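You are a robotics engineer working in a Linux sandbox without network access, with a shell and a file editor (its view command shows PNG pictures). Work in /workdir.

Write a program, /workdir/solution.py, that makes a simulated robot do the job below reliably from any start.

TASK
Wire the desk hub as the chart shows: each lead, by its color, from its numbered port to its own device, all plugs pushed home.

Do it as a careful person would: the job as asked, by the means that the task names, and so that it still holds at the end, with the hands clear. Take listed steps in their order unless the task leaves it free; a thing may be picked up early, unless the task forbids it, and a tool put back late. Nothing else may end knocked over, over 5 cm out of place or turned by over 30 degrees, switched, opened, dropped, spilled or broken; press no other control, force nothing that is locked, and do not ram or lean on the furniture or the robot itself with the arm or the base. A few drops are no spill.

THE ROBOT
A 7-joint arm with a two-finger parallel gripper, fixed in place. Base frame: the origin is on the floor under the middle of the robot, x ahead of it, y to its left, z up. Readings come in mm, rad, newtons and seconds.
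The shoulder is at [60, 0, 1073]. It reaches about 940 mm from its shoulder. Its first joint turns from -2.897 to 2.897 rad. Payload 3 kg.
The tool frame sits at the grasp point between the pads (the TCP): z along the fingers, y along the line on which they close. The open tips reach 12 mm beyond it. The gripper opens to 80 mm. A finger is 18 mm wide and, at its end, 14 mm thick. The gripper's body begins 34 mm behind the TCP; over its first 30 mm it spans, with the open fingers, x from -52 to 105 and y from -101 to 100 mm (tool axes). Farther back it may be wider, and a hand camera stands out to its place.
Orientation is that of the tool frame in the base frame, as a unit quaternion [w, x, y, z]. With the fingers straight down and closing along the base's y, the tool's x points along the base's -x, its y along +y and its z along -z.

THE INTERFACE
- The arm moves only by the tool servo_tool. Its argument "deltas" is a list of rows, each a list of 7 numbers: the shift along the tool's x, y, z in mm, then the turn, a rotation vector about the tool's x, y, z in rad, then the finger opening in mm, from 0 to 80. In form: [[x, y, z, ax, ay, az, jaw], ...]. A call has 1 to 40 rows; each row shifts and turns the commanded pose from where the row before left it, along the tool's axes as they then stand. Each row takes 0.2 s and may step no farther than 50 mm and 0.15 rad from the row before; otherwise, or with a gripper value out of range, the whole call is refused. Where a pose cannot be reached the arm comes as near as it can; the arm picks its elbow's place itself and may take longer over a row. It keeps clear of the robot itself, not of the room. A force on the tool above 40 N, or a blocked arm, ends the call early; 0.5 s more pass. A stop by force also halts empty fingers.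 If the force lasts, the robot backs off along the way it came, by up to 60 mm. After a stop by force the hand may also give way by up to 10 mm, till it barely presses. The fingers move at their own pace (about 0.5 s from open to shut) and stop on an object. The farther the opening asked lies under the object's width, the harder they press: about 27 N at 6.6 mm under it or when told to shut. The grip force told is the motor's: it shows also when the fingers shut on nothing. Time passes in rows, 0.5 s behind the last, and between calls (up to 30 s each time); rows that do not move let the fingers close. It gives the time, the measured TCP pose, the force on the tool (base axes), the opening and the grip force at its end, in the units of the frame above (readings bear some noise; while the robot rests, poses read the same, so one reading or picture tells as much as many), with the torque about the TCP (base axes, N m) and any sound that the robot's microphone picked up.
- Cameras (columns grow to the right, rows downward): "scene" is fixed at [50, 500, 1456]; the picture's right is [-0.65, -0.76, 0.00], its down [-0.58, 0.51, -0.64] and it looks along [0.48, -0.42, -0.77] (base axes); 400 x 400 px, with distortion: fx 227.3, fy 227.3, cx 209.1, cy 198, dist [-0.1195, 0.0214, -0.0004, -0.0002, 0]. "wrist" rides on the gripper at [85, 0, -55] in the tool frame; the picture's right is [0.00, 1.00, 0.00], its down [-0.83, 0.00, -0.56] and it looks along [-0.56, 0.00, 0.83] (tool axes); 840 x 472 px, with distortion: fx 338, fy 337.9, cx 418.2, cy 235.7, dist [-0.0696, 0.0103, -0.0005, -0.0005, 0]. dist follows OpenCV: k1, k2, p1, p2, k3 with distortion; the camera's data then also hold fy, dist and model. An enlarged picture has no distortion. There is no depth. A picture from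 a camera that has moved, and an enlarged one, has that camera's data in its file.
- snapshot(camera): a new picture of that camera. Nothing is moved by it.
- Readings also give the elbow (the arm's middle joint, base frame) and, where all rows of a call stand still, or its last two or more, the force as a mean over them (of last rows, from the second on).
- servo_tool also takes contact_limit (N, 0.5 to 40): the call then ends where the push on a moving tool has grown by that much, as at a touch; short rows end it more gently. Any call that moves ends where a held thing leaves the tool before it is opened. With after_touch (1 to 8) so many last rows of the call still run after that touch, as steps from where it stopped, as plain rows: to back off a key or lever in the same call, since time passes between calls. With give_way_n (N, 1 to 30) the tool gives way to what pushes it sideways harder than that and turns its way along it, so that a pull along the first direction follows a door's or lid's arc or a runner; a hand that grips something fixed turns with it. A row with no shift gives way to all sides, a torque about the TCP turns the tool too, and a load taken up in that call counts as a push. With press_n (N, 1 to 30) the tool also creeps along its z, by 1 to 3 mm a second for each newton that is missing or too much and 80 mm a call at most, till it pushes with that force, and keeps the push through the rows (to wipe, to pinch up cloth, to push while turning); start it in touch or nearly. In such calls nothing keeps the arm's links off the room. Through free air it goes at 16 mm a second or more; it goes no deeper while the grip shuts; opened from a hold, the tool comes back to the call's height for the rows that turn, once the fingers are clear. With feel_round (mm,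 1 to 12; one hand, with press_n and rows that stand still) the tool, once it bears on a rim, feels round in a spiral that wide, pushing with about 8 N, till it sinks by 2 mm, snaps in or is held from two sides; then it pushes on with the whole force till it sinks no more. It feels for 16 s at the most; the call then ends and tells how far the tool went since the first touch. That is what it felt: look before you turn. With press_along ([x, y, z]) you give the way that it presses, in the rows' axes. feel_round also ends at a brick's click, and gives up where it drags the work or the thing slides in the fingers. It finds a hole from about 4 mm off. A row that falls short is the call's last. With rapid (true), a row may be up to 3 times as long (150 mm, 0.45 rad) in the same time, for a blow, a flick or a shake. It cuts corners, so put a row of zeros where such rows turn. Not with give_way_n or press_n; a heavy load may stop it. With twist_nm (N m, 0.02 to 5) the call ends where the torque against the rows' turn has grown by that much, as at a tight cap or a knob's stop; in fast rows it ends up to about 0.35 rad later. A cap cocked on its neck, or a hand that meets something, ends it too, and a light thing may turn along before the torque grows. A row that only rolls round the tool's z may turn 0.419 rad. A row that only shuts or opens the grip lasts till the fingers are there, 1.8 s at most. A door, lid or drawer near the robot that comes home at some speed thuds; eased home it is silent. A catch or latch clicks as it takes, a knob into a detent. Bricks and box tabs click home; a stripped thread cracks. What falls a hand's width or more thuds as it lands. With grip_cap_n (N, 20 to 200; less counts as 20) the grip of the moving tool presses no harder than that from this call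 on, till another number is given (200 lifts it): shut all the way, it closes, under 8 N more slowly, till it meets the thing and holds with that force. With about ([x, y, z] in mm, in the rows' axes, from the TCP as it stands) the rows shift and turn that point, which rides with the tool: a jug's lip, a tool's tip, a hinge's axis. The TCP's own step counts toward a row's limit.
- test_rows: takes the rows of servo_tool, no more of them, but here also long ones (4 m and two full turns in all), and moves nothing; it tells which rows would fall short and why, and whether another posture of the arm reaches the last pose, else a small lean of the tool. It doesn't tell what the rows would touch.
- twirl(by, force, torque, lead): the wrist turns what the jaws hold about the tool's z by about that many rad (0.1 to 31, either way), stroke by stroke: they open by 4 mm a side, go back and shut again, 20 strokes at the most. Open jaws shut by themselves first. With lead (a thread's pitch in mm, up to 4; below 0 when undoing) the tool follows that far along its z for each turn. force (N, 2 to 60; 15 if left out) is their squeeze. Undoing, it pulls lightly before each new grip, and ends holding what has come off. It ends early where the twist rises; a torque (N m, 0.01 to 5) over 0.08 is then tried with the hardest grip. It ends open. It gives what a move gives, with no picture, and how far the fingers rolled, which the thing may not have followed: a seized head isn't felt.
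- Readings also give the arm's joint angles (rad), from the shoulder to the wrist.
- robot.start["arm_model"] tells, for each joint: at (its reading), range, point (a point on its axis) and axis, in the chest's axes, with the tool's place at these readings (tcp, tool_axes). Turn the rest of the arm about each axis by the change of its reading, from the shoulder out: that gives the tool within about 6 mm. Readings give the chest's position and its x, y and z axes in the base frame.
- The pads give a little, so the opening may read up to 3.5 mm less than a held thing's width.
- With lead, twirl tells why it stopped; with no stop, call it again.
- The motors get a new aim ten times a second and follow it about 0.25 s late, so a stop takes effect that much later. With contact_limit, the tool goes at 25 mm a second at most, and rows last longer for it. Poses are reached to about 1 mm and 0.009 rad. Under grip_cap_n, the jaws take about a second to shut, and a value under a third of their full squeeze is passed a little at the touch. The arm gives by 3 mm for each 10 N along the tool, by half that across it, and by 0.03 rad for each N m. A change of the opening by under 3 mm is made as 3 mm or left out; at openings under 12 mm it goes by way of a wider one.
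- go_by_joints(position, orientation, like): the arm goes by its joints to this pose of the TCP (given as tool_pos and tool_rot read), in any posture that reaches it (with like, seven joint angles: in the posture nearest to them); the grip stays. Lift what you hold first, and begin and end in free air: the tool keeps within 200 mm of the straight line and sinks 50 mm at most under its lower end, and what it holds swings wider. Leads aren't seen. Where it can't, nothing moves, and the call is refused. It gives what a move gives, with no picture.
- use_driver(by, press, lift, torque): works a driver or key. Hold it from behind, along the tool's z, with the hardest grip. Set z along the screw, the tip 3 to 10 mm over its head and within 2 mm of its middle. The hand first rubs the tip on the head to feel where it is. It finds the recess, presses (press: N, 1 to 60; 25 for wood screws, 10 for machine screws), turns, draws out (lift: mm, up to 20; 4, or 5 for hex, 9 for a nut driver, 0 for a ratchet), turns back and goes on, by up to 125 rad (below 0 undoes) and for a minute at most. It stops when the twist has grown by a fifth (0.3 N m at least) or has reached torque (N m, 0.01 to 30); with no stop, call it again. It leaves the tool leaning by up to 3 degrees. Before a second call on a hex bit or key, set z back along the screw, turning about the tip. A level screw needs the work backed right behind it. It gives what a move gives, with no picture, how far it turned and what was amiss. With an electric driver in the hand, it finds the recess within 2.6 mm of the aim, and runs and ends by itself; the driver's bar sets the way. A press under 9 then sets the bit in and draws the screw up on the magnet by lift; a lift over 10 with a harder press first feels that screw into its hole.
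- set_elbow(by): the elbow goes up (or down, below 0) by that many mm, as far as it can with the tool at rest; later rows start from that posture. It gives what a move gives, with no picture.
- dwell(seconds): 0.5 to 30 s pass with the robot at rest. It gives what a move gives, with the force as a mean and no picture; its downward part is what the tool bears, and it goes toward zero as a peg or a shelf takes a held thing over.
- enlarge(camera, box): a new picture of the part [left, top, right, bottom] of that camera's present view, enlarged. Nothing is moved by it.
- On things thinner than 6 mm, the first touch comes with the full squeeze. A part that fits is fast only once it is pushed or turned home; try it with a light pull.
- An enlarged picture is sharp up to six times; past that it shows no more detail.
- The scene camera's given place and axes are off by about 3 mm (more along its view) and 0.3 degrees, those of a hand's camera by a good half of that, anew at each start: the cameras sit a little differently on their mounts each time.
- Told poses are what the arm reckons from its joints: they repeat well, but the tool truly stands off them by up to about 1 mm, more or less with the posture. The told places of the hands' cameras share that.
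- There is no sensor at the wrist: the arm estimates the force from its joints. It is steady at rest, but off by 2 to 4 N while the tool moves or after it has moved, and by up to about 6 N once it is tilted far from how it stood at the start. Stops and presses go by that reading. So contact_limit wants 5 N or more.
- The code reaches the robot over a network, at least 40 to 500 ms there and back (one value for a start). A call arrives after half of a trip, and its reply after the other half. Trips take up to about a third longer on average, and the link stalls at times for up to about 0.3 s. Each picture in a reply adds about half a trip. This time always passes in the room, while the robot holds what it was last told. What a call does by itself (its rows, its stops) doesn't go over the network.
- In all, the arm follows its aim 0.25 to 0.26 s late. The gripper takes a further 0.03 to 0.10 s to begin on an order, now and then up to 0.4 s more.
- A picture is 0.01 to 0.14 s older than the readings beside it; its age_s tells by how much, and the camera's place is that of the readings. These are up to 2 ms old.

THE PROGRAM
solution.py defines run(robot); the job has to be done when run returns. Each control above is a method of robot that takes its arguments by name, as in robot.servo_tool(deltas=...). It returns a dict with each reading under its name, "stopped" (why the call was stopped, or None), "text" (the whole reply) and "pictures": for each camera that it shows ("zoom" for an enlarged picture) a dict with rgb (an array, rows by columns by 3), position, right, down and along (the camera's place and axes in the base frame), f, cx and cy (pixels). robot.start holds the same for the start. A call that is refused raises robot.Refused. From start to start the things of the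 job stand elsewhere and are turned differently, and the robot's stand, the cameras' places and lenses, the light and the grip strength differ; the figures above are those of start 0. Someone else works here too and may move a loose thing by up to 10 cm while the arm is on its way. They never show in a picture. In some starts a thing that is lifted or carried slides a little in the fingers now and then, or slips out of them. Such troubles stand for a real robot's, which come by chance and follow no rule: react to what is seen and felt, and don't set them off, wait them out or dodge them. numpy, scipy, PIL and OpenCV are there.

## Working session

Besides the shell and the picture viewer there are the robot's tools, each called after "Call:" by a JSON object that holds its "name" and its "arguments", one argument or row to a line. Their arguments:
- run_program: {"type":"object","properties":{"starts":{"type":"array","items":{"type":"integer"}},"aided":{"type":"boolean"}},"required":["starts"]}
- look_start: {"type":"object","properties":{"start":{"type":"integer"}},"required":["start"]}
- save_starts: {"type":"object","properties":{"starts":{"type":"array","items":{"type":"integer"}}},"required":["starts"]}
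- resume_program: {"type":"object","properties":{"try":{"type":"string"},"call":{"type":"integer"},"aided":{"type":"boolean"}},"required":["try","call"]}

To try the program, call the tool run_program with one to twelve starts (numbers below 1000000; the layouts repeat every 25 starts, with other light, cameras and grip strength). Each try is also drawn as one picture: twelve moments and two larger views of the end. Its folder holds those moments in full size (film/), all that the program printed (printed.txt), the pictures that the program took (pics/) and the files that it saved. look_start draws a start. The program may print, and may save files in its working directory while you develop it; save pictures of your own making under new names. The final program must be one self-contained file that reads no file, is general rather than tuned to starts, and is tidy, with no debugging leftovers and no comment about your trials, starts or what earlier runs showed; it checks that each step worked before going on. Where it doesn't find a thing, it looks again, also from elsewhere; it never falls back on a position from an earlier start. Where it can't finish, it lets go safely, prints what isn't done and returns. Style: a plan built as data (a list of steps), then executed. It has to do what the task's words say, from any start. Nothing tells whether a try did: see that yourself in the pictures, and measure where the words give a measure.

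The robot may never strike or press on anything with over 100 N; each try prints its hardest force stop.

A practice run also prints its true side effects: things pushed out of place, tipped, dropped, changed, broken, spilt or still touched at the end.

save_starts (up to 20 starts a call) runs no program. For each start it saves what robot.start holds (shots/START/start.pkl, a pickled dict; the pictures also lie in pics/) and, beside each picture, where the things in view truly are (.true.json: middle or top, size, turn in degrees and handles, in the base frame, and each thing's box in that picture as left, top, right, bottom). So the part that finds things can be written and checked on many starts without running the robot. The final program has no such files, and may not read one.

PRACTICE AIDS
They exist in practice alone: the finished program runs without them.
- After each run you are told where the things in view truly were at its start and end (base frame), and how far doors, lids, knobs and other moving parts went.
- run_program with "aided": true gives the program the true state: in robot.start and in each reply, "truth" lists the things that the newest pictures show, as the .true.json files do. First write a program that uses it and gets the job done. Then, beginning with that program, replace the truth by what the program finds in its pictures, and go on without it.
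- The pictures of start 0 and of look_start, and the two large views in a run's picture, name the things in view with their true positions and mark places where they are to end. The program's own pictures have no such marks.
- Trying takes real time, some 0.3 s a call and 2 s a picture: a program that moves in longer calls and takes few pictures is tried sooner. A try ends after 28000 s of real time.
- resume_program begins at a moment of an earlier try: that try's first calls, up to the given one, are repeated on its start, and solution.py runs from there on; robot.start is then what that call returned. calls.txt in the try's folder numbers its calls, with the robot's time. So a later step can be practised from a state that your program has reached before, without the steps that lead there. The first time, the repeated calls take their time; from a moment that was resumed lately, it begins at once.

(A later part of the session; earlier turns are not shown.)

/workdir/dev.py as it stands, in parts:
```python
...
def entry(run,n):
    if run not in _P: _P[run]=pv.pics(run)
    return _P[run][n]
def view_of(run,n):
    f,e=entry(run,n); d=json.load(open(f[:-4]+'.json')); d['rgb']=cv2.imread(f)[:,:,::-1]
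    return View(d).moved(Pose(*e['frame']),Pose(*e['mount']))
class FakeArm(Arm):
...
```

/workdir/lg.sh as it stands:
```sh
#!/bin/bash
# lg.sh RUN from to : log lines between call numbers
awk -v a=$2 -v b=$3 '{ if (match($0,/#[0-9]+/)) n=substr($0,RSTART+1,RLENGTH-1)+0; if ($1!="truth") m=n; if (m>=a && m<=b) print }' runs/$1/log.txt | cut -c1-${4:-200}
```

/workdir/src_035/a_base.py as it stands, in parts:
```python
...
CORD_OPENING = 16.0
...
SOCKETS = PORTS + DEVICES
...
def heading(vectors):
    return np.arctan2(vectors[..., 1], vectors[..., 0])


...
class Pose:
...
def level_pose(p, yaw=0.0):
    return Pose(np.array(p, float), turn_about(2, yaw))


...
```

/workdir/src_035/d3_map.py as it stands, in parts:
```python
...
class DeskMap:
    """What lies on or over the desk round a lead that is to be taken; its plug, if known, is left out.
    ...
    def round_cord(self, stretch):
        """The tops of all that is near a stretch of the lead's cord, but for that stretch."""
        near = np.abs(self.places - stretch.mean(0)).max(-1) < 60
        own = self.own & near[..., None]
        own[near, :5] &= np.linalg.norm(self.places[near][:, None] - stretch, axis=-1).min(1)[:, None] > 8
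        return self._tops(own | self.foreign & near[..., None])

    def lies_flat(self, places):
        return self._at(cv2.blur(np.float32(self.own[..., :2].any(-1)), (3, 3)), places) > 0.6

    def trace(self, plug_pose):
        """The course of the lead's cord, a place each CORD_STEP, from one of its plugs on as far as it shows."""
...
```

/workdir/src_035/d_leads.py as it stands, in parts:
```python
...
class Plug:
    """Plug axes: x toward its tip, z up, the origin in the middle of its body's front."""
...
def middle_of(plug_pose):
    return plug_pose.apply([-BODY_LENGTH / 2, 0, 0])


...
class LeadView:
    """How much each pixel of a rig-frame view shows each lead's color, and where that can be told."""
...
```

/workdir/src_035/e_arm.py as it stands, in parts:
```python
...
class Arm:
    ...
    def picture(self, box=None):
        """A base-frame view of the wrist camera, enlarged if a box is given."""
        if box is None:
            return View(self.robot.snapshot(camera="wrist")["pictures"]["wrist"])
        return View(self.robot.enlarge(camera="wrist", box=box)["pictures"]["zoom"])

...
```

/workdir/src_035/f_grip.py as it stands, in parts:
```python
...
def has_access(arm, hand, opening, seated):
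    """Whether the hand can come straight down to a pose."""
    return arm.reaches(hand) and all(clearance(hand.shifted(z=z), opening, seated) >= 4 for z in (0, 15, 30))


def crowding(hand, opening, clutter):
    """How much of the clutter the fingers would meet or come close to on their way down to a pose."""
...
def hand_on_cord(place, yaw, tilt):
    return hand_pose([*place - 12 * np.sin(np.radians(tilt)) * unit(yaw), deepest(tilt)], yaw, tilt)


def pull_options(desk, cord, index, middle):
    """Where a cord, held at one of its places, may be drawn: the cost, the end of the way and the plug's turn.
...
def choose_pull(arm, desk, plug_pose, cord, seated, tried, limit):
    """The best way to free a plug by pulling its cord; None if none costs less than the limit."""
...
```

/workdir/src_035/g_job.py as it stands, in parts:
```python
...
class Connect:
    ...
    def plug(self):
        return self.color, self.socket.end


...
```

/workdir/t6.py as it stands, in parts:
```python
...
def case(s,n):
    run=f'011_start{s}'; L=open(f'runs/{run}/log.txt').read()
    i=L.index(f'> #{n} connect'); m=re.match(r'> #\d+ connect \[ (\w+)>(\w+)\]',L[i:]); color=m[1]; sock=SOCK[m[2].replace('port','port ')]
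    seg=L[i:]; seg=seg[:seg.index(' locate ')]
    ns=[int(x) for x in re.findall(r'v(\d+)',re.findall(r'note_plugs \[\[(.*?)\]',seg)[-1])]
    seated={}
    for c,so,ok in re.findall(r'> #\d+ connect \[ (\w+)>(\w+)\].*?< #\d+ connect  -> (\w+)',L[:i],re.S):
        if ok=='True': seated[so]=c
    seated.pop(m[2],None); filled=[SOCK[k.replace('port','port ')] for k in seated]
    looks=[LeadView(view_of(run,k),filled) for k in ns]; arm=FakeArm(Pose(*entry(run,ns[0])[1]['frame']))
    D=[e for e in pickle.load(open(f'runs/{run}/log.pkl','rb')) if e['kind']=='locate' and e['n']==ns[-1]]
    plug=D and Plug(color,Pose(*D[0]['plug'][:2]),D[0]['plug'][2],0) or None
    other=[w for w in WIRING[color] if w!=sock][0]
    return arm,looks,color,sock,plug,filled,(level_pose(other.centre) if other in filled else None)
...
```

View /workdir/view/a.png

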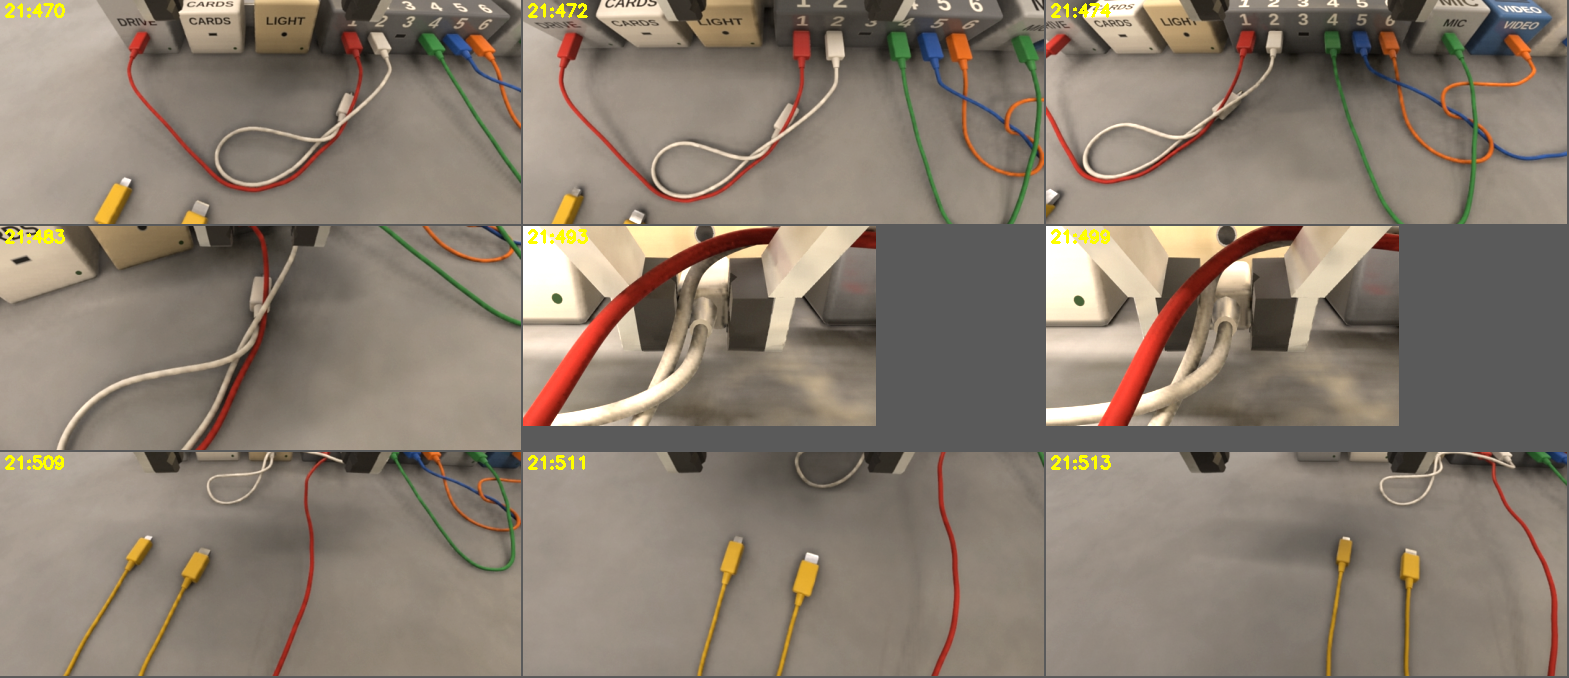

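```bash
cd /workdir && python3 pv.py 035_start39 3 0.62 26 324 355 385 408 420 439 629 640; ./lg.sh 035_start39 625 660 200 | grep -v servo | head -30
```

```text
  < #625 connect  -> True 
> #625 connect [ blue>port5]
  < #632 note_plugs [[v628 v630 v632] blue] -> {[blue wide]:Plug(blue [ -24.1 -202.9    6.1]@-66 w17.2 m0.006 roll-0 pitch-1)} 
  < #638 note_plugs [[v634 v636 v638] blue] -> {[blue wide]:Plug(blue [ -24.1 -202.8    6.2]@-66 w17.3 m0.005 roll-0 pitch-0)} 
  < #638 locate  -> [Plug(blue [ -24.1 -202.8    6.2]@-66 w17.3 m0.005 roll-0 pitch-0) [v634 v636 v638]] 
    truth #638 in plug axes [-14.2   0.2  -0.9] dyaw 0.3 tilt 90
  < #638 choose_grip  -> [None 0.00 inf] 
  < #644 choose_pull  -> None limit 24.0
  < #644 connect  -> Postponed
> #644 connect [ blue>port5]
  < #650 note_plugs [[v646 v648 v650] blue] -> {[blue wide]:Plug(blue [ -23.9 -202.7    6.3]@-67 w17.3 m0.005 roll0 pitch2)} 
  < #650 locate  -> [Plug(blue [ -23.9 -202.7    6.3]@-67 w17.3 m0.005 roll0 pitch2) [v646 v648 v650]] 
    truth #650 in plug axes [-14.2  -0.1  -0.6] dyaw 0.7 tilt 90
  < #650 choose_grip  -> [None 0.00 inf] 
  < #656 choose_pull  -> None limit 30.0
  < #656 connect  -> Postponed
> #656 connect [ blue>port5]
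```

View /workdir/view/a.png

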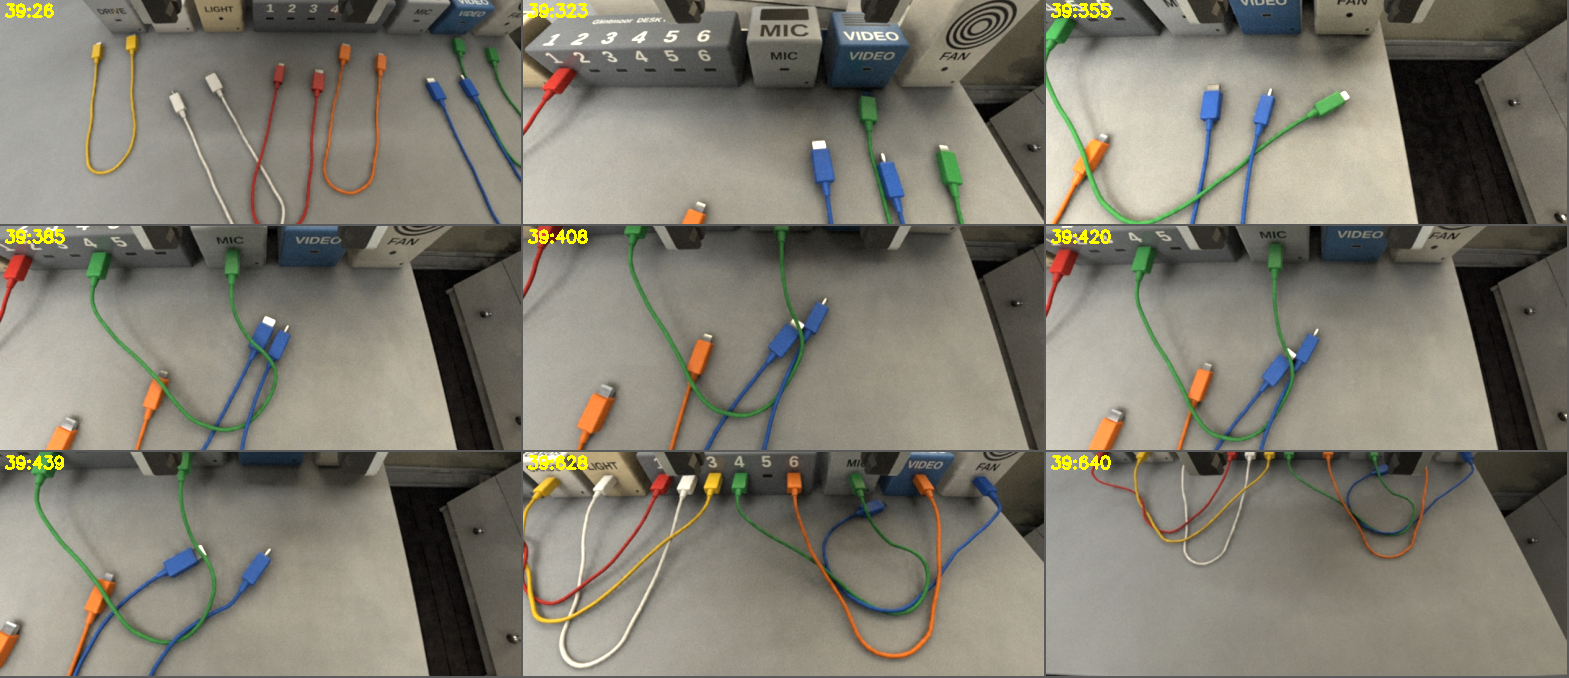

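```bash
cd /workdir && cat dev.py mp.py; cat src/d3_map.py; cat src/z_dev.py
```

```text
import pickle,sys,time
import glob,os,json
for f in sorted(glob.glob('/workdir/src/[a-g]*.py'),key=lambda f:f.replace('2_','~').replace('3_','~~')): exec(compile(open(f).read(),f,'exec'))
np.set_printoptions(precision=2,suppress=True,linewidth=200)
PAL=dict(red=(255,0,0),orange=(255,140,0),yellow=(255,255,0),green=(0,200,0),blue=(40,80,255),white=(255,255,255))
def paint(L):
    im=sum(L.masks[c][...,None]*np.array(PAL[c]) for c in COLORS)
    return np.where(L.known[...,None]>.5,im,im*.4+50)
def montage(ims,cols,k=1,rot=True,name='view/a.png'):
    ims=[cv2.resize(np.clip(i[::-1,::-1] if rot else i,0,255).astype(np.uint8),None,fx=k,fy=k,interpolation=cv2.INTER_AREA if k<1 else cv2.INTER_CUBIC) for i in ims]
    h=max(i.shape[0] for i in ims); w=max(i.shape[1] for i in ims)
    ims=[np.pad(i,((0,h-i.shape[0]+2),(0,w-i.shape[1]+2),(0,0)),constant_values=90) for i in ims]
    while len(ims)%cols: ims.append(np.zeros_like(ims[0]))
    cv2.imwrite('/workdir/'+name,np.vstack([np.hstack(ims[i:i+cols]) for i in range(0,len(ims),cols)])[:,:,::-1])

import pv
_P={}
def entry(run,n):
    if run not in _P: _P[run]=pv.pics(run)
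    return _P[run][n]
def view_of(run,n):
    f,e=entry(run,n); d=json.load(open(f[:-4]+'.json')); d['rgb']=cv2.imread(f)[:,:,::-1]
    return View(d).moved(Pose(*e['frame']),Pose(*e['mount']))
class FakeArm(Arm):
    def __init__(self,frame): self.frame=frame
SOCK={s.name:s for s in SOCKETS}
WIRING={c:(SOCK[f'port {i+1}'],SOCK[d]) for i,(c,d) in enumerate(zip('red white yellow green blue orange'.split(),'DRIVE LIGHT CARDS MIC FAN VIDEO'.split()))}
def draw_clutter(plug,clutter,grip=None,label='',k=1.5):
    im=np.zeros((260,260,3),np.uint8)+60; p=plug.pose.apply([-15,0,0])
    f=lambda q:(int(130-(q[1]-p[1])*k),int(130-(q[0]-p[0])*k))
    for q in clutter: cv2.circle(im,f(q),1,(255,255,255),-1)
    w=plug.width; poly=lambda pts,c:cv2.polylines(im,[np.array([f(q) for q in pts])],True,c,1)
    poly(plug.pose.apply([[0,w/2,0],[0,-w/2,0],[-29.5,-w/2,0],[-29.5,w/2,0]]),(255,0,0))
    if grip:
        for pose,o,c in zip(grip_poses(plug,grip),(grip.entry_opening,grip.opening),((0,255,0),(0,200,255))):
            for sg in(-1,1): poly(pose.apply([[a,sg*b,12] for a,b in((-9,o/2),(9,o/2),(9,o/2+14),(-9,o/2+14))]),c)
    cv2.putText(im,label,(4,16),0,.45,(255,255,0),1); return im
import sys,pickle,cv2,numpy as np
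# mp.py RUN cols start[:n] ... ; -g for grip maps
run,cols=sys.argv[1],int(sys.argv[2]); kind='gripmap' if '-g' in sys.argv else 'map'; ims=[]
for a in [a for a in sys.argv[3:] if a[0]!='-']:
    s,*ns=a.split(':'); E=[e for e in pickle.load(open(f'runs/{run}_start{s}/log.pkl','rb')) if e['kind']==kind]
    if ns: E=[min((e for e in E if e['n']>=int(n)),key=lambda e:e['n']) for n in ns]
    for e in E:
        im=cv2.imdecode(e['png'],1); cv2.putText(im,s,(4,16),0,.5,(0,255,255),1); ims.append(im)
h=max(i.shape[0] for i in ims); w=max(i.shape[1] for i in ims)
ims=[np.pad(i,((0,h-i.shape[0]+2),(0,w-i.shape[1]+2),(0,0)),constant_values=90) for i in ims]
while len(ims)%cols: ims.append(np.zeros_like(ims[0]))
im=np.vstack([np.hstack(ims[i:i+cols]) for i in range(0,len(ims),cols)]); k=min(1,1500/im.shape[1])
cv2.imwrite('view/a.png',cv2.resize(im,None,fx=k,fy=k,interpolation=cv2.INTER_AREA))


# ---------------------------------------------------------------- mapping the cords


def desk_round(place, reach):
    """The corners of the searched part of the desk within reach of a place."""
    return np.maximum(place[:2] - reach, WORK_LOW), np.minimum(place[:2] + reach, WORK_HIGH)


def cord_start(plug_pose):
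    return plug_pose.apply([-BODY_LENGTH - RELIEF_LENGTH, 0, 0])[:2]


class DeskMap:
    """What lies on or over the desk round a lead that is to be taken; its plug, if known, is left out.

    The lead's other plug has the pose fellow, if that is known.
    """

    def __init__(self, looks, color, plug, fellow, low=WORK_LOW, high=WORK_HIGH):
        self.plug, self.fellow, self.low = plug, fellow, np.array(low)
        points = grid(*(np.arange(a, b, MAP_CELL) for a, b in zip(low, high)), MAP_HEIGHTS)
        own = COLORS.index(color)
        votes = np.zeros((len(COLORS) + 3, *points.shape[:-1]), np.uint8)  # Unseen, bare, the plug, then each color.
        for look in looks:
            off_plug = np.ones_like(look.known)
            if plug:
                blank_out(off_plug, look.view, plug.pose, plug_parts(plug.width, 2.0))
            masks = [cv2.dilate(look.masks[name], np.ones((3, 3))) for name in COLORS]
            layers = [np.zeros_like(off_plug), off_plug * (np.max(masks, 0) < 0.5), (1 - off_plug) / 2]
            layers += [mask * off_plug if name in (color, "white") else mask for name, mask in zip(COLORS, masks)]
            labels = np.uint8(np.where(look.known > 0.5, np.argmax(layers, 0), 0))
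            labels = sample(labels, look.view.project(points), cv2.INTER_NEAREST)
            votes += labels == np.arange(len(votes)).reshape(-1, 1, 1, 1)
        empty, colored = votes[1] + votes[2] * (MAP_HEIGHTS > PLUG_HEIGHT), votes[3:]
        taken = (colored >= 2) & (4 * empty <= colored.sum(0))
        if plug:
            x, y, z = np.moveaxis(plug.pose.inverse().apply(points), -1, 0)
            taken &= ~((x < 1) & (x > -BODY_LENGTH - 1) & (np.abs(y) < plug.width / 2 + 1) & (z < PLUG_HEIGHT / 2 + 1))
        self.places = points[:, :, 0, :2]
        self.own, self.foreign = taken[own], np.delete(taken, own, 0).any(0)
        in_sight = sum(look.view.sample(points[:, :, 0], look.known) > 0.5 for look in looks) >= 2
        at_fellow = np.linalg.norm(self.places - middle_of(fellow)[:2], axis=-1) < 20 if fellow else False
        things = ndimage.binary_opening(self.foreign.any(-1) | self.own.any(-1) & at_fellow, np.ones((2, 2)))
        self._room = np.float32(ndimage.distance_transform_edt(np.pad(in_sight & ~things, 1))[1:-1, 1:-1] * MAP_CELL)

    def _at(self, image, places):
        return sample(np.float32(image), ((places - self.low) / MAP_CELL)[..., ::-1])

    def _tops(self, taken):
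        return np.c_[self.places[taken.any(-1)], (taken[taken.any(-1)] * MAP_HEIGHTS).max(-1)]

    def room(self, places):
        """How far these places are from the other leads and plugs, and from what can't be seen."""
        return self._at(self._room, places)

    def span(self, places):
        """How far these places are from where the cord leaves the lead's other plug."""
        return np.linalg.norm(places - (cord_start(self.fellow) if self.fellow else places), axis=-1)

    def round_plug(self):
        """The tops of all that is near the plug, but for the cord right behind it, and of its bulky parts alone."""
        x, y = np.moveaxis((self.places - self.plug.pose.p[:2]) @ turn_about(2, self.plug.pose.yaw)[:2, :2], -1, 0)
        own = self.own.copy()
        own[(x < -BODY_LENGTH) & (x > -75) & (np.abs(y) < 1 - x / 8), :5] = False
        taken = (own | self.foreign) & (np.hypot(x, y) < 100)[..., None]
        bulky = ndimage.binary_opening(taken[..., 1:3].all(-1), np.ones((4, 4)))
        return self._tops(taken), self._tops(taken & bulky[..., None])

    def round_cord(self, stretch):
        """The tops of all that is near a stretch of the lead's cord, but for that stretch."""
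        near = np.abs(self.places - stretch.mean(0)).max(-1) < 60
        own = self.own & near[..., None]
        own[near, :5] &= np.linalg.norm(self.places[near][:, None] - stretch, axis=-1).min(1)[:, None] > 8
        return self._tops(own | self.foreign & near[..., None])

    def lies_flat(self, places):
        return self._at(cv2.blur(np.float32(self.own[..., :2].any(-1)), (3, 3)), places) > 0.6

    def trace(self, plug_pose):
        """The course of the lead's cord, a place each CORD_STEP, from one of its plugs on as far as it shows."""
        layers = ((self.own[..., :2], 1.0), (self.own, 0.75), (self.foreign, 0.4))
        shown = np.max([weight * cv2.GaussianBlur(np.float32(taken.any(-1)), (0, 0), 1.3) for taken, weight in layers], 0)
        turns = np.radians([-22, -12, -5, 0, 5, 12, 22])
        paths, yaws = cord_start(plug_pose)[None, None], np.array([plug_pose.yaw + np.pi])
        scores, best = np.zeros(1), (0.0, paths[0])
        for _ in range(round(CORD_LENGTH / CORD_STEP)):
            yaws = yaws[:, None] + turns
            places = paths[:, -1, None] + CORD_STEP * unit(yaws)
            fresh = (np.linalg.norm(places[:, :, None] - paths[:, None, :-3], axis=-1) > 6).all(-1)
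            scores = (scores[:, None] + fresh * self._at(shown, places) - 0.42 - 2 * turns ** 2).ravel()
            places, yaws, order = places.reshape(-1, 2), yaws.ravel(), np.argsort(-scores)
            firsts = np.unique(np.c_[places / 2, yaws / 0.15].round()[order], axis=0, return_index=True)[1]
            keep = order[np.sort(firsts)[:250]]
            paths = np.concatenate([paths[keep // len(turns)], places[keep, None]], 1)
            scores, yaws = scores[keep], yaws[keep]
            best = max(best, (scores[0], paths[0]), key=lambda entry: entry[0])
        return best[1]

    def trace_back(self):
        """The likely pose of a hidden plug and the course of its cord, from the lead's other plug."""
        cord = self.trace(self.fellow)
        yaw = heading(cord[-1] - cord[-5]) if len(cord) > 4 else self.fellow.yaw + np.pi
        hidden = CORD_STEP * np.arange(1, CORD_LENGTH / CORD_STEP + 2 - len(cord))
        cord = np.vstack([cord, cord[-1] + hidden[:, None] * unit(yaw)])[::-1]
        return level_pose([*cord[0] + (BODY_LENGTH + RELIEF_LENGTH) * unit(yaw), 0], yaw), cord


# ================= development logging (not part of the final program)
import pickle, time, traceback
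_run = run


def run(robot):
    out = open('log.txt', 'w'); data = []; st = dict(n=0, job=None, truth={})
    np.set_printoptions(precision=1, suppress=True, linewidth=250)
    def P(*a): print(*a, file=out); out.flush()
    def fmt(v):
        if isinstance(v, Pose): return f'{v.p}@{np.degrees(v.yaw):.0f}'
        if isinstance(v, Plug): return f'Plug({v.color} {fmt(v.pose)} w{v.width:.1f} m{v.misfit:.3f} roll{np.degrees(np.arcsin(v.pose.R[2,1])):.0f} pitch{np.degrees(np.arcsin(v.pose.R[2,0])):.0f})'
        if isinstance(v, Hold): return f'Hold(b{v.back:.1f} a{v.above:.1f} t{v.tilt:.1f} y{np.degrees(v.yaw):.0f}{"S" * v.shallow})'
        if isinstance(v, SetAside): return f'{fmt(v.step)} to {fmt(v.place)}'
        if isinstance(v, Pull): return f'[{fmt(v.start)} {fmt(v.end)}] cost {v.cost:.1f}'
        if callable(v): return ''
        if isinstance(v, Connect): return v.color + '>' + v.socket.name.replace(' ', '')
        if isinstance(v, Socket): return v.name
        if isinstance(v, np.ndarray): return str(v) if v.size < 7 else f'arr{v.shape}'
        if isinstance(v, (list, tuple)): return '[' + ' '.join(fmt(x) for x in v[:24]) + ']'
        if isinstance(v, dict): return '{' + ' '.join(f'{fmt(k)}:{fmt(x)}' for k, x in v.items()) + '}'
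        if isinstance(v, (LeadView, View)): return f'v{getattr(getattr(v, "view", v), "n", "")}'
        if isinstance(v, (Job, Arm, DeskMap)): return ''
        if isinstance(v, (float, np.floating)): return f'{v:.2f}'
        return str(v)
    class Proxy:
        def __getattr__(self, name):
            f = getattr(robot, name)
            if name in ('start', 'Refused'): return f
            def call(**kw):
                try: r = f(**kw)
                except robot.Refused as e:
                    P('      REFUSED', name, e); raise
                st['n'] += 1; arm = st['job'].arm
                for t in r.get('truth') or []: st['truth'][t['name']] = (st['n'], t)
                if 'tool_pos' in r:
                    F = arm.frame.R.T @ r['force']; p = arm.frame.inverse().apply(r['tool_pos'])
                    opts = {k: v for k, v in kw.items() if k in ('contact_limit', 'feel_round', 'press_n')}
                    q = np.array(r['joint angles'])
                    if name != 'go_by_joints' or r['stopped'] or r.get('heard') or abs(q[2]) > .8:
                        P(f"      #{st['n']} t{r['clock']:.0f} {name[:5]} p{p} F{F} w{r['width']} {opts or ''} {r.get('heard') or ''} {(r['stopped'] or '')[:110]}", f'q{q}' if abs(q[2]) > .8 else '')
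                elif 'pictures' in r:
                    data.append(dict(n=st['n'], kind=name, frame=(arm.frame.p, arm.frame.R), mount=(arm.mount.p, arm.mount.R), tool=(arm.pose.p, arm.pose.R), width=arm.width, truth=r.get('truth'), ctx=dict(st.get('ctx', {}))))
                return r
            return call
    def draw(desk, plug, cord, hands, label, k=1.0):
        im = np.zeros(desk.own.shape[:2] + (3,), np.uint8) + np.uint8(np.clip(desk._room, 0, 48) * 1.2)[..., None]
        im[desk.foreign.any(-1)] = (150, 150, 150); im[desk.foreign[..., 4:].any(-1)] = (255, 255, 255); im[desk.own.any(-1)] = (160, 80, 0); im[desk.own[..., :2].any(-1)] = (255, 160, 0)
        im = cv2.resize(im, None, fx=MAP_CELL * k, fy=MAP_CELL * k, interpolation=cv2.INTER_NEAREST)
        poly = lambda pts, c, cl=True: cv2.polylines(im, [np.int32(((np.asarray(pts)[..., :2] - desk.low) * k)[..., ::-1])], cl, c, 1)
        if cord is not None: poly(cord, (255, 0, 0), False)
        poly(plug.apply([[0, 8, 0], [0, -8, 0], [-29.5, -8, 0], [-29.5, 8, 0]]), (255, 0, 255))
        for (pose, o), c in zip(hands, ((0, 255, 0), (0, 200, 255))):
            for sg in (-1, 1): poly(pose.apply([[a, sg * b, 12] for a, b in ((-9, o / 2), (9, o / 2), (9, o / 2 + 14), (-9, o / 2 + 14))]), c)
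        im = np.ascontiguousarray(im[::-1, ::-1]); cv2.putText(im, label, (4, im.shape[0] - 6), 0, .45, (255, 255, 0), 1)
        data.append(dict(n=st['n'], kind='map' if cord is not None else 'gripmap', png=cv2.imencode('.png', im[:, :, ::-1])[1]))
    def wrap_fn(owner, name):
        f = getattr(owner, name) if owner else globals()[name]
        def g(*a, **k):
            loud = name in LOUD
            if name == 'connect' and a[0].arm.reading['clock'] > 2200: raise TimeoutError('dev time limit')
            if name in ('connect', 'set_aside'): st['step'] = getattr(a[1], 'step', a[1])
            if loud: P(f'{"" if name in ("connect", "set_aside") else "  "}> #{st["n"]} {name}', fmt(a))
            if name == 'plug_in': st['ctx'] = dict(color=a[1].color, socket=a[1].socket.name, hold=(a[2].back, a[2].above, a[2].tilt))
            try: r = f(*a, **k); extra = ''
            except Postponed:
                if name in ('connect', 'set_aside'): P(f'  < #{st["n"]} {name}  -> Postponed')
                raise
            if name == 'sight_socket':
                if len(a) > 2: P('    socket off', None if r is None else r - a[1].centre)
                return r
            if name == 'round_plug': st['desk'] = a[0]; return r
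            if name == 'choose_pull':
                extra = f'limit {a[6]:.1f}'; sl = st.pop('slide', None); u = r or sl
                draw(a[1], a[2], a[3], [(h, 16 if r else 0) for h in ((u.start, u.end) if u else ())], f'{st["n"]} {fmt(st["step"])} pull {r and round(r.cost, 1)} slide {sl and round(sl.cost, 1)}')
            if name == 'choose_slide': st['slide'] = r
            if name == 'choose_grip':
                draw(st['desk'], a[1], None, [(a[1] @ r[0].hand, r[1])] if r[0] else [], f'{st["n"]} {fmt(st["step"])}')
            if name == 'stand_out':
                P('    seat', a[1], a[2].name, np.round(raw[name].info, 2).tolist()); return r
            if name == 'fit_held_plug':
                b, s = raw[name].info; extra = f'slip {b[:3]} pitch {np.degrees(b[3]):.1f} edges {s.min():.2f}'
            P(f'  < #{st["n"]} {name}', fmt(a[1:3]) if name in ('note_plugs',) else '', '->', fmt(r), extra)
            if name == 'measure_rig': P('  rig', fmt(a[0].arm.frame), 'mount', a[0].arm.mount.p)
            if name == 'locate':
                nm = f'{a[1].color} {a[1].socket.end} plug'
                if nm in st['truth']:
                    n, t = st['truth'][nm]; fr = a[0].arm.frame
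                    if r[0]: P(f'    truth #{n} in plug axes', r[0].pose.inverse().apply(fr.inverse().apply(t['centre'])), 'dyaw', round(np.degrees(wrap(np.radians(t.get('yaw', 0) + 90) - fr.yaw - r[0].pose.yaw)), 1), 'tilt', t.get('tilt'))
                    else: P(f'    truth #{n} at', fr.inverse().apply(t['centre']))
                if r[0]: data.append(dict(n=st['n'], kind='locate', color=a[1].color, plug=(r[0].pose.p, r[0].pose.R, r[0].width)))
            return r
        if owner: setattr(owner, name, g)
        else: raw[name] = f; g.__dict__ = f.__dict__; globals()[name] = g
    LOUD = ('connect', 'plug_in', 'lay_down', 'survey', 'turn_over', 'reseat', 'draw_cord', 'set_aside', 'straighten'); raw = {}
    for name in ('find_rig', 'measure_rig', 'read_wiring', 'survey', 'note_plugs', 'locate', 'connect', 'grasp', 'is_still_there', 'draw_cord', 'way_over', 'lay_down', 'plug_in', 'push_home', 'check_seats', 'line_up', 'reseat', 'turn_over', 'carry', 'set_aside', 'straighten'):
        if hasattr(Job, name): wrap_fn(Job, name)
    wrap_fn(DeskMap, 'round_plug')
    for name in ('choose_grip', 'choose_pull', 'choose_slide', 'free_place', 'choose_stretch', 'is_covered', 'fit_held_plug', 'sight_socket', 'stand_out', 'spot_hub', 'search_rig', 'make_plan'):
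        if name in globals(): wrap_fn(None, name)
    init = Job.__init__
    def init2(self, r): init(self, r); st['job'] = self
    Job.__init__ = init2
    pic = Arm.picture
    def pic2(self, box=None):
        v = pic(self, box); v.n = st['n']; return v
    Arm.picture = pic2
    t0 = time.process_time()
    try: _run(Proxy())
    except TimeoutError: print('DEV TIME LIMIT', [str(s) for s in st['job'].seated].__len__())
    except Exception:
        P(traceback.format_exc()); print('CRASH', traceback.format_exc()[-400:])
    finally:
        P('cpu', time.process_time() - t0, 'sounds', dict(st['job'].arm.sounds)); pickle.dump(data, open('log.pkl', 'wb'))
```

```bash
cd /workdir && cat > t25.py <<'EOF'
from dev import *
# t25.py RUNDIR n color end fellow-socket seated... : replay choose_pull
run,n,color,end,fs=sys.argv[1],int(sys.argv[2]),*sys.argv[3:6]
E=pickle.load(open(f'runs/{run}/log.pkl','rb')); ns=[e['n'] for e in E if e['kind']=='snapshot' and e['n']<=n][-6:]
S={s.name.replace(' ',''):s for s in SOCKETS}; filled=[S[k] for k in sys.argv[6].split(',')]
looks=[LeadView(view_of(run,m),filled) for m in ns]; arm=FakeArm(Pose(*entry(run,ns[0])[1]['frame']))
loc=[e for e in E if e['kind']=='locate' and e['n']<=n][-1]; plug=Plug(color,Pose(*loc['plug'][:2]),loc['plug'][2],0)
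desk=DeskMap(looks,color,plug,level_pose(S[fs].centre)); cord=desk.trace(plug.pose); print(ns,len(cord),cord[::4].round().tolist())
t=time.time(); p=choose_pull(arm,desk,plug.pose,cord,filled,[],np.inf); print(p and (p.cost,p.start.p,np.degrees(p.start.yaw),p.end.p,np.degrees(p.end.yaw)),time.time()-t)
for index in range(3,min(len(cord)-2,45),2):
    place,along=cord[index],heading(cord[index-2]-cord[index+2]); clutter=desk.round_cord(cord[max(index-7,0):index+8])
    hands=[hand_on_cord(place,yaw,tilt) for tilt in (0,12,-12) for yaw in (along,along+np.pi)]; ok=[h for h in hands if has_access(arm,h,CORD_OPENING,filled)]
    o=pull_options(desk,cord,index,middle_of(plug.pose)[:2])
    print(index,place.round(),round(np.degrees(along)),len(ok),desk.lies_flat(place),round(crowding(hands[0],CORD_OPENING+6,clutter),1),len(o),o and (round(o[0][0],1),o[0][1].round()))
EOF
python3 t25.py 035_start39 644 blue wide FAN port1,port2,port3,port4,port6,DRIVE,CARDS,LIGHT,MIC,VIDEO,FAN; python3 mp.py 035 2 39:644 21:480; sed -n 20,60p src/a_base.py
```

```text
[634, 636, 638, 640, 642, 644] 75 [[-42.0, -163.0], [-52.0, -146.0], [-65.0, -131.0], [-83.0, -121.0], [-102.0, -118.0], [-122.0, -121.0], [-140.0, -129.0], [-154.0, -143.0], [-162.0, -162.0], [-162.0, -181.0], [-156.0, -200.0], [-147.0, -218.0], [-134.0, -233.0], [-119.0, -246.0], [-107.0, -262.0], [-96.0, -279.0], [-86.0, -296.0], [-75.0, -313.0], [-64.0, -330.0]]
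(np.float64(72.93561775121323), array([ -78.07, -123.16,   12.9 ]), np.float64(-23.122963986918776), array([-115.57, -160.66,   12.9 ]), np.float64(12.962066651463267)) 0.5219614505767822
3 [ -49. -150.] -55 0 True 8.3 13 (np.float64(30.2), array([-147., -173.]))
5 [ -55. -142.] -51 0 True 0.3 16 (np.float64(27.9), array([-153., -165.]))
7 [ -62. -135.] -46 0 True 0.0 11 (np.float64(46.6), array([ -99., -157.]))
9 [ -69. -128.] -35 0 True 1.2 12 (np.float64(44.2), array([-107., -165.]))
11 [ -78. -123.] -23 2 True 9.1 8 (np.float64(44.2), array([-116., -161.]))
13 [ -88. -120.] -14 3 True 11.6 5 (np.float64(43.0), array([-140., -187.]))
15 [ -97. -118.] -4 3 True 12.4 4 (np.float64(43.6), array([-135., -171.]))
17 [-107. -118.] 4 3 True 17.6 1 (np.float64(50.7), array([-130., -156.]))
19 [-117. -120.] 13 3 True 19.3 0 []
21 [-127. -123.] 21 3 True 26.1 0 []
23 [-136. -127.] 28 3 False 28.3 0 []
25 [-144. -132.] 37 3 True 29.0 0 []
27 [-152. -139.] 51 5 True 32.9 0 []
29 [-157. -148.] 62 6 True 23.1 0 []
31 [-161. -157.] 70 6 True 7.1 0 []
33 [-164. -166.] 83 6 True 14.2 0 []
35 [-163. -176.] 97 6 True 30.6 0 []
37 [-161. -186.] 105 6 True 28.5 0 []
39 [-158. -196.] 110 6 True 26.2 0 []
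41 [-154. -205.] 115 6 False 33.9 0 []
43 [-150. -214.] 121 5 False 33.5 0 []
LEAST_STRETCH, MOST_STRETCH = 270.0, 692.0  # Its usable distance from the shoulder.
MOST_AZIMUTH = 1.88  # Farther to the left stands the robot's camera mast.
# Azimuth, radius, height and tilt of the hand on its way from behind that mast over its top.
WAY_OVER_MAST = [(2.4, 450, 1120, 10), (2.85, 450, 1150, 15), (2.85, 350, 1760, 110), (1.7, 350, 1760, 110),
                 (1.3, 450, 1450, 60), (1.3, 400, 1063, 10)]
DESK_Z = 740.0  # Usual desk height; refined from the sockets.

# The hub and its devices stand in a row with their faces in one plane. Rig axes, in mm:
# x into the faces, y to the left, z up from the desk, the origin under the hub's face.
SOCKET_Z = 36.0
BOX_DEPTH = 66.0
HUB_HALF_WIDTH, HUB_HEIGHT, DEVICE_HALF_WIDTH = 110.0, 72.0, 35.0
DIGIT_ROW_X = 14.0
WORK_LOW, WORK_HIGH = (-350.0, -381.0), (0.0, 520.0)  # Corners of the part of the desk that is searched.

BODY_LENGTH, PLUG_HEIGHT, RELIEF_LENGTH, CORD_LENGTH = 29.5, 11.0, 14.0, 370.0
PLUG_WIDTHS = {"wide": 17.0, "small": 14.0}
MAP_CELL, MAP_HEIGHTS = 1.5, np.array([2.0, 5, 8, 11, 14, 18, 22, 26, 30, 34, 38])
CORD_STEP = 5.0

# The chart leans back behind the hub. Its lines run from a row of device tiles, in the order
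# in which the devices stand, down to a dark bar with the port numbers.
CHART_LEAN = np.radians(14)
CHART_BAR = (126.0, 147.0, 24.0)  # Half width, height of its middle, half height.
CHART_PORT_ENDS, CHART_DEVICE_ENDS = (42.0, 179.0), (67.3, 247.0)  # Pitch and height of the line ends.

HUES = dict(zip(("red", "orange", "yellow", "green", "blue"), np.radians([2.5, 22.5, 46.5, 128, -138])))
SATURATIONS = dict(zip(HUES, (0.6, 0.6, 0.6, 0.42, 0.52)))
COLORS = [*HUES, "white"]

FINGER_THICKNESS = 14.0
PAD_GIVE = 1.0  # The opening reads so much less than a held plug's width.
CARRY_Z = 88.0  # The TCP's height while it carries a plug over the other cords.
HIGH_Z = 190.0  # Its height where the trailing cord would sweep other plugs along.
ASIDE_Z = 30.0  # Its height while it sets a plug aside.
OVER_CORDS = 4.5  # So much higher the fingertips stay to take a plug beside a cord that lies on the desk.
TUG = 9.0  # The most, in newtons, that a cord is pulled.
CORD_OPENING = 16.0
TILTS = (4, 9, 14, 20, 25, 29)  # Of the fingers on a plug, in degrees.

CAMERA_PLACE = np.array([85.0, 0.0, -55.0])  # In tool axes.
```

View /workdir/view/a.png

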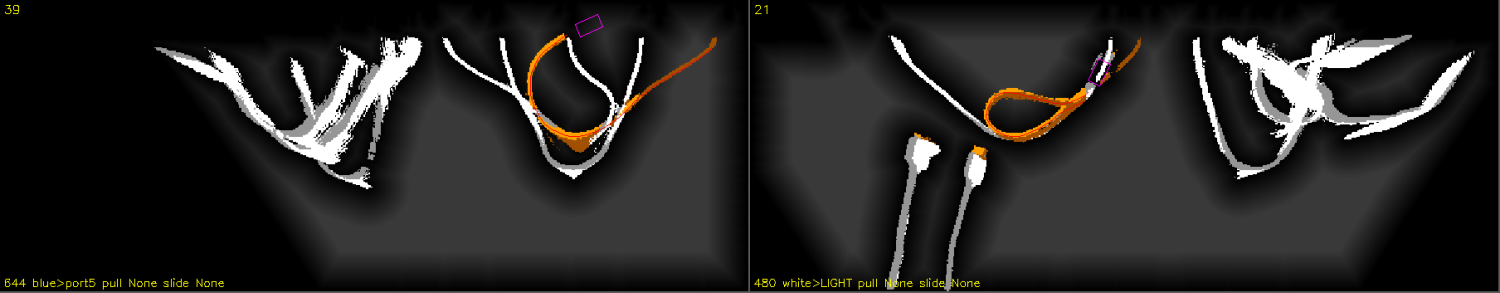

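```bash
cd /workdir && cat > t26.py <<'EOF'
import sys,re,glob,numpy as np
# t26.py RUN : how far plugs were found from where they were last seen
for d in sorted(glob.glob(f'runs/{sys.argv[1]}_start*')):
    last={}; out=[]; seated=set(); cur=None; order=[]; na=0
    for l in open(d+'/log.txt'):
        if m:=re.match(r'> #(\d+) (connect|set_aside) \[ (\w+)>(\w+)',l):
            cur=(m[3],'wide' if m[4].startswith('port') else 'small'); kind=m[2]; n=m[1]; before=last.get(cur)
            if kind=='connect' and m[3][0] not in order: order.append(m[3][0])
        if 'note_plugs' in l:
            for m in re.finditer(r'\[(\w+) (\w+)\]:Plug\(\w+ \[\s*(\S+)\s+(\S+)\s+(\S+?)\s*\]@(\S+)',l): last[m[1],m[2]]=np.array([float(x) for x in m.groups()[2:]])
        if 'lay_down [' in l or 'draw_cord [' in l: last.pop(cur,None); na+=kind=='set_aside'
        if ' locate ' in l and before is not None and cur in last:
            mv=np.linalg.norm(last[cur][:2]-before[:2]); second=any(c==cur[0] for c in seated)
            if mv>(60 if second else 22): out.append(f"{'A' if kind=='set_aside' else '2' if second else '1'}:{cur[0]}{cur[1][0].upper()}{mv:.0f}#{n}")
        if 'connect  -> True' in l: seated.add(cur[0:1][0] and cur) ; seated={s for s in seated}
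        if 'connect  -> True' in l: seated.add(cur[0])
    print(d[-2:],''.join(order),na,' '.join(out))
EOF
python3 t26.py 035; python3 t26.py 022; python3 sm.py 035 25 35 45 42 46 19 23 24 26 27 | grep -v "~to" | grep "==\|CROWD\|PULL\|POSTP\|MISS\|lay_down\|NOTF\|POP\|seats\| x$" | cut -c1-170
```

```text
19 rowybg 9 
21 robgwy 6 1:blueS29#303 2:whiteS133#462 1:yellowW23#507 2:yellowS117#677
23 orwgyb 7 
24 owyrbg 7 
25 wrboyg 6 2:yellowS62#474
26 rowbyg 4 1:whiteS119#250 2:blueW65#337
27 rbogwy 8 1:greenW41#401 2:greenS60#427
35 rgbowy 9 
39 rgbowy 9 1:whiteW23#520 2:blueW85#625
42 rbogwy 7 
45 wyrgbo 7 1:redS50#317 1:blueS132#442
46 robgwy 7 1:blueS31#325 1:yellowW74#525
25 wrboyg 7 2:redW138#629
29 robgwy 9 2:yellowS93#568
34 owrygb 8 1:blueS74#545
35 rgbowy 9 2:orangeW101#522
39 rgbowy 9 1:orangeW39#681 1:whiteW25#712
42 rbogwy 7 
44 rowybg 9 1:greenW45#606
45 wyrgbo 7 1:redS55#319 1:blueS138#500 2:blueS89#765
46 robgwy 7 1:blueS29#327 1:yellowW35#619 2:yellowS107#665
47 rbgowy 7 2:orangeW127#456
48 orbwyg 7 
49 owyrbg 7 
== 25
264 red>port1 (-124,-46,8@-78 m.015 dip8) b15t14y0S w16.2 H[-6,0.3,-0.3,p-1,e0.80] ASKEW lay_down x
   seats #568 
== 35
282 red>port1 (-138,19,6@-12 m.005) b15t9y0S CROWD2 blocked z25. x
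582 yellow>CARDS (-117,379,5@77 m.003) b20t20y0 w12.9 H[-3,1.7,0.1,p0,e0.84] OK reseat MISS
   seats #627 orange>VIDEO:8.00
== 45
317 red>DRIVE (-93,-6,6@-40 m.010) b17t29y26S CROWD2 w12.9 H[3,0.1,0.9,p-4,e0.78] OK
442 blue>FAN (-98,-74,5@44 m.006 dip11) b15t29y-12S CROWD12 PULL#460 [-222,-179@50 -319,-127 c15.6 w2.2 x
471 blue>FAN (-110,-69,6@11 m.009) b15t29y-12S CROWD5 w13.3 lay_down POP#492 x
496 blue>FAN (-105,4,5@21 m.005 dip9) b20t25y0S CROWD4 w12.9 cov H[-2,-0.2,-2.0,p4,e0.15] OK
   seats #535 green>port4:None
594 blue>port5 (-106,-94,6@79 m.003) b20t9y0S CROWD2 w15.9 OK
   seats #684 
== 42
   seats #572 
== 46
325 blue>FAN (-91,-231,5@-13 m.042) b23t4y26S CROWD11 PULL#337 [-216,-203@-13 -328,-226 c8.5 w2.1 x
381 blue>port5 (-66,-221,6@-4 m.010) b15t9y0S CROWD2 w15.9 H[3,-0.1,2.1,p-1,e0.89] OK
525 yellow>port3 (-149,200,6@-3 m.005) b23t9y0S CROWD13 PULL#543 [-207,202@-5 -287,210 c4.6 w2.0 x
580 yellow>CARDS (-156,245,6@50 m.004) b23t4y0S CROWD4 w12.7 cov OK
   seats #620 
== 19
376 white>LIGHT (-80,152,6@-47 m.003) b30t4y-12 blocked z20.1 x
392 white>LIGHT (-80,152,6@-47 m.003) b23t4y-12S CROWD3 PULL#405 [-118,195@-48 -141,232 c3.5 w1.6 x
442 white>port2 (-86,133,6@-20 m.004) b20t9y0S CROWD2 w15.9 OK
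   seats #648 
== 23
495 blue>FAN (-22,-203,6@6 m.004) b23t25y0S w12.7 lay_down x
515 blue>FAN (-92,-196,5@-14 m.003) b28t29y-12 w13.0 CARRYFAIL lay_down x
577 blue>port5 (-79,-66,5@59 m.003) b20t20y-12S CROWD4 w16.1 OK
   seats #617 
== 24
524 green>MIC (-148,-326,5@-77 m.004) b20t20y0 w13.0 OK reseat MISS
   seats #572 orange>VIDEO:8.50
== 26
337 blue>port5 (-40,-103,6@27 m.010) b20t20y0S CROWD2 w15.8 OK
   seats #488 
== 27
383 orange>port6 (-83,22,6@85 m.004) NOGRIP POSTPONED
427 green>MIC (-94,-252,5@-21 m.004) b20t9y0S CROWD2 w13.0 cov H[0,1.5,0.7,p0,e0.63] OK
565 orange>port6 (-77,9,6@85 m.004) NOGRIP POSTPONED
577 orange>port6 (-77,9,6@85 m.003) NOGRIP POSTPONED
589 orange>port6 (-77,9,6@85 m.003) NOGRIP PULL#601 [-180,-194@-77 -187,-247 c35.9 w2.3 x
613 orange>port6 (-84,-34,5@69 m.004) b20t25y-12S CROWD3 w15.7 cov H[5,1.1,1.1,p-1,e0.64] OK
   seats #649 
```

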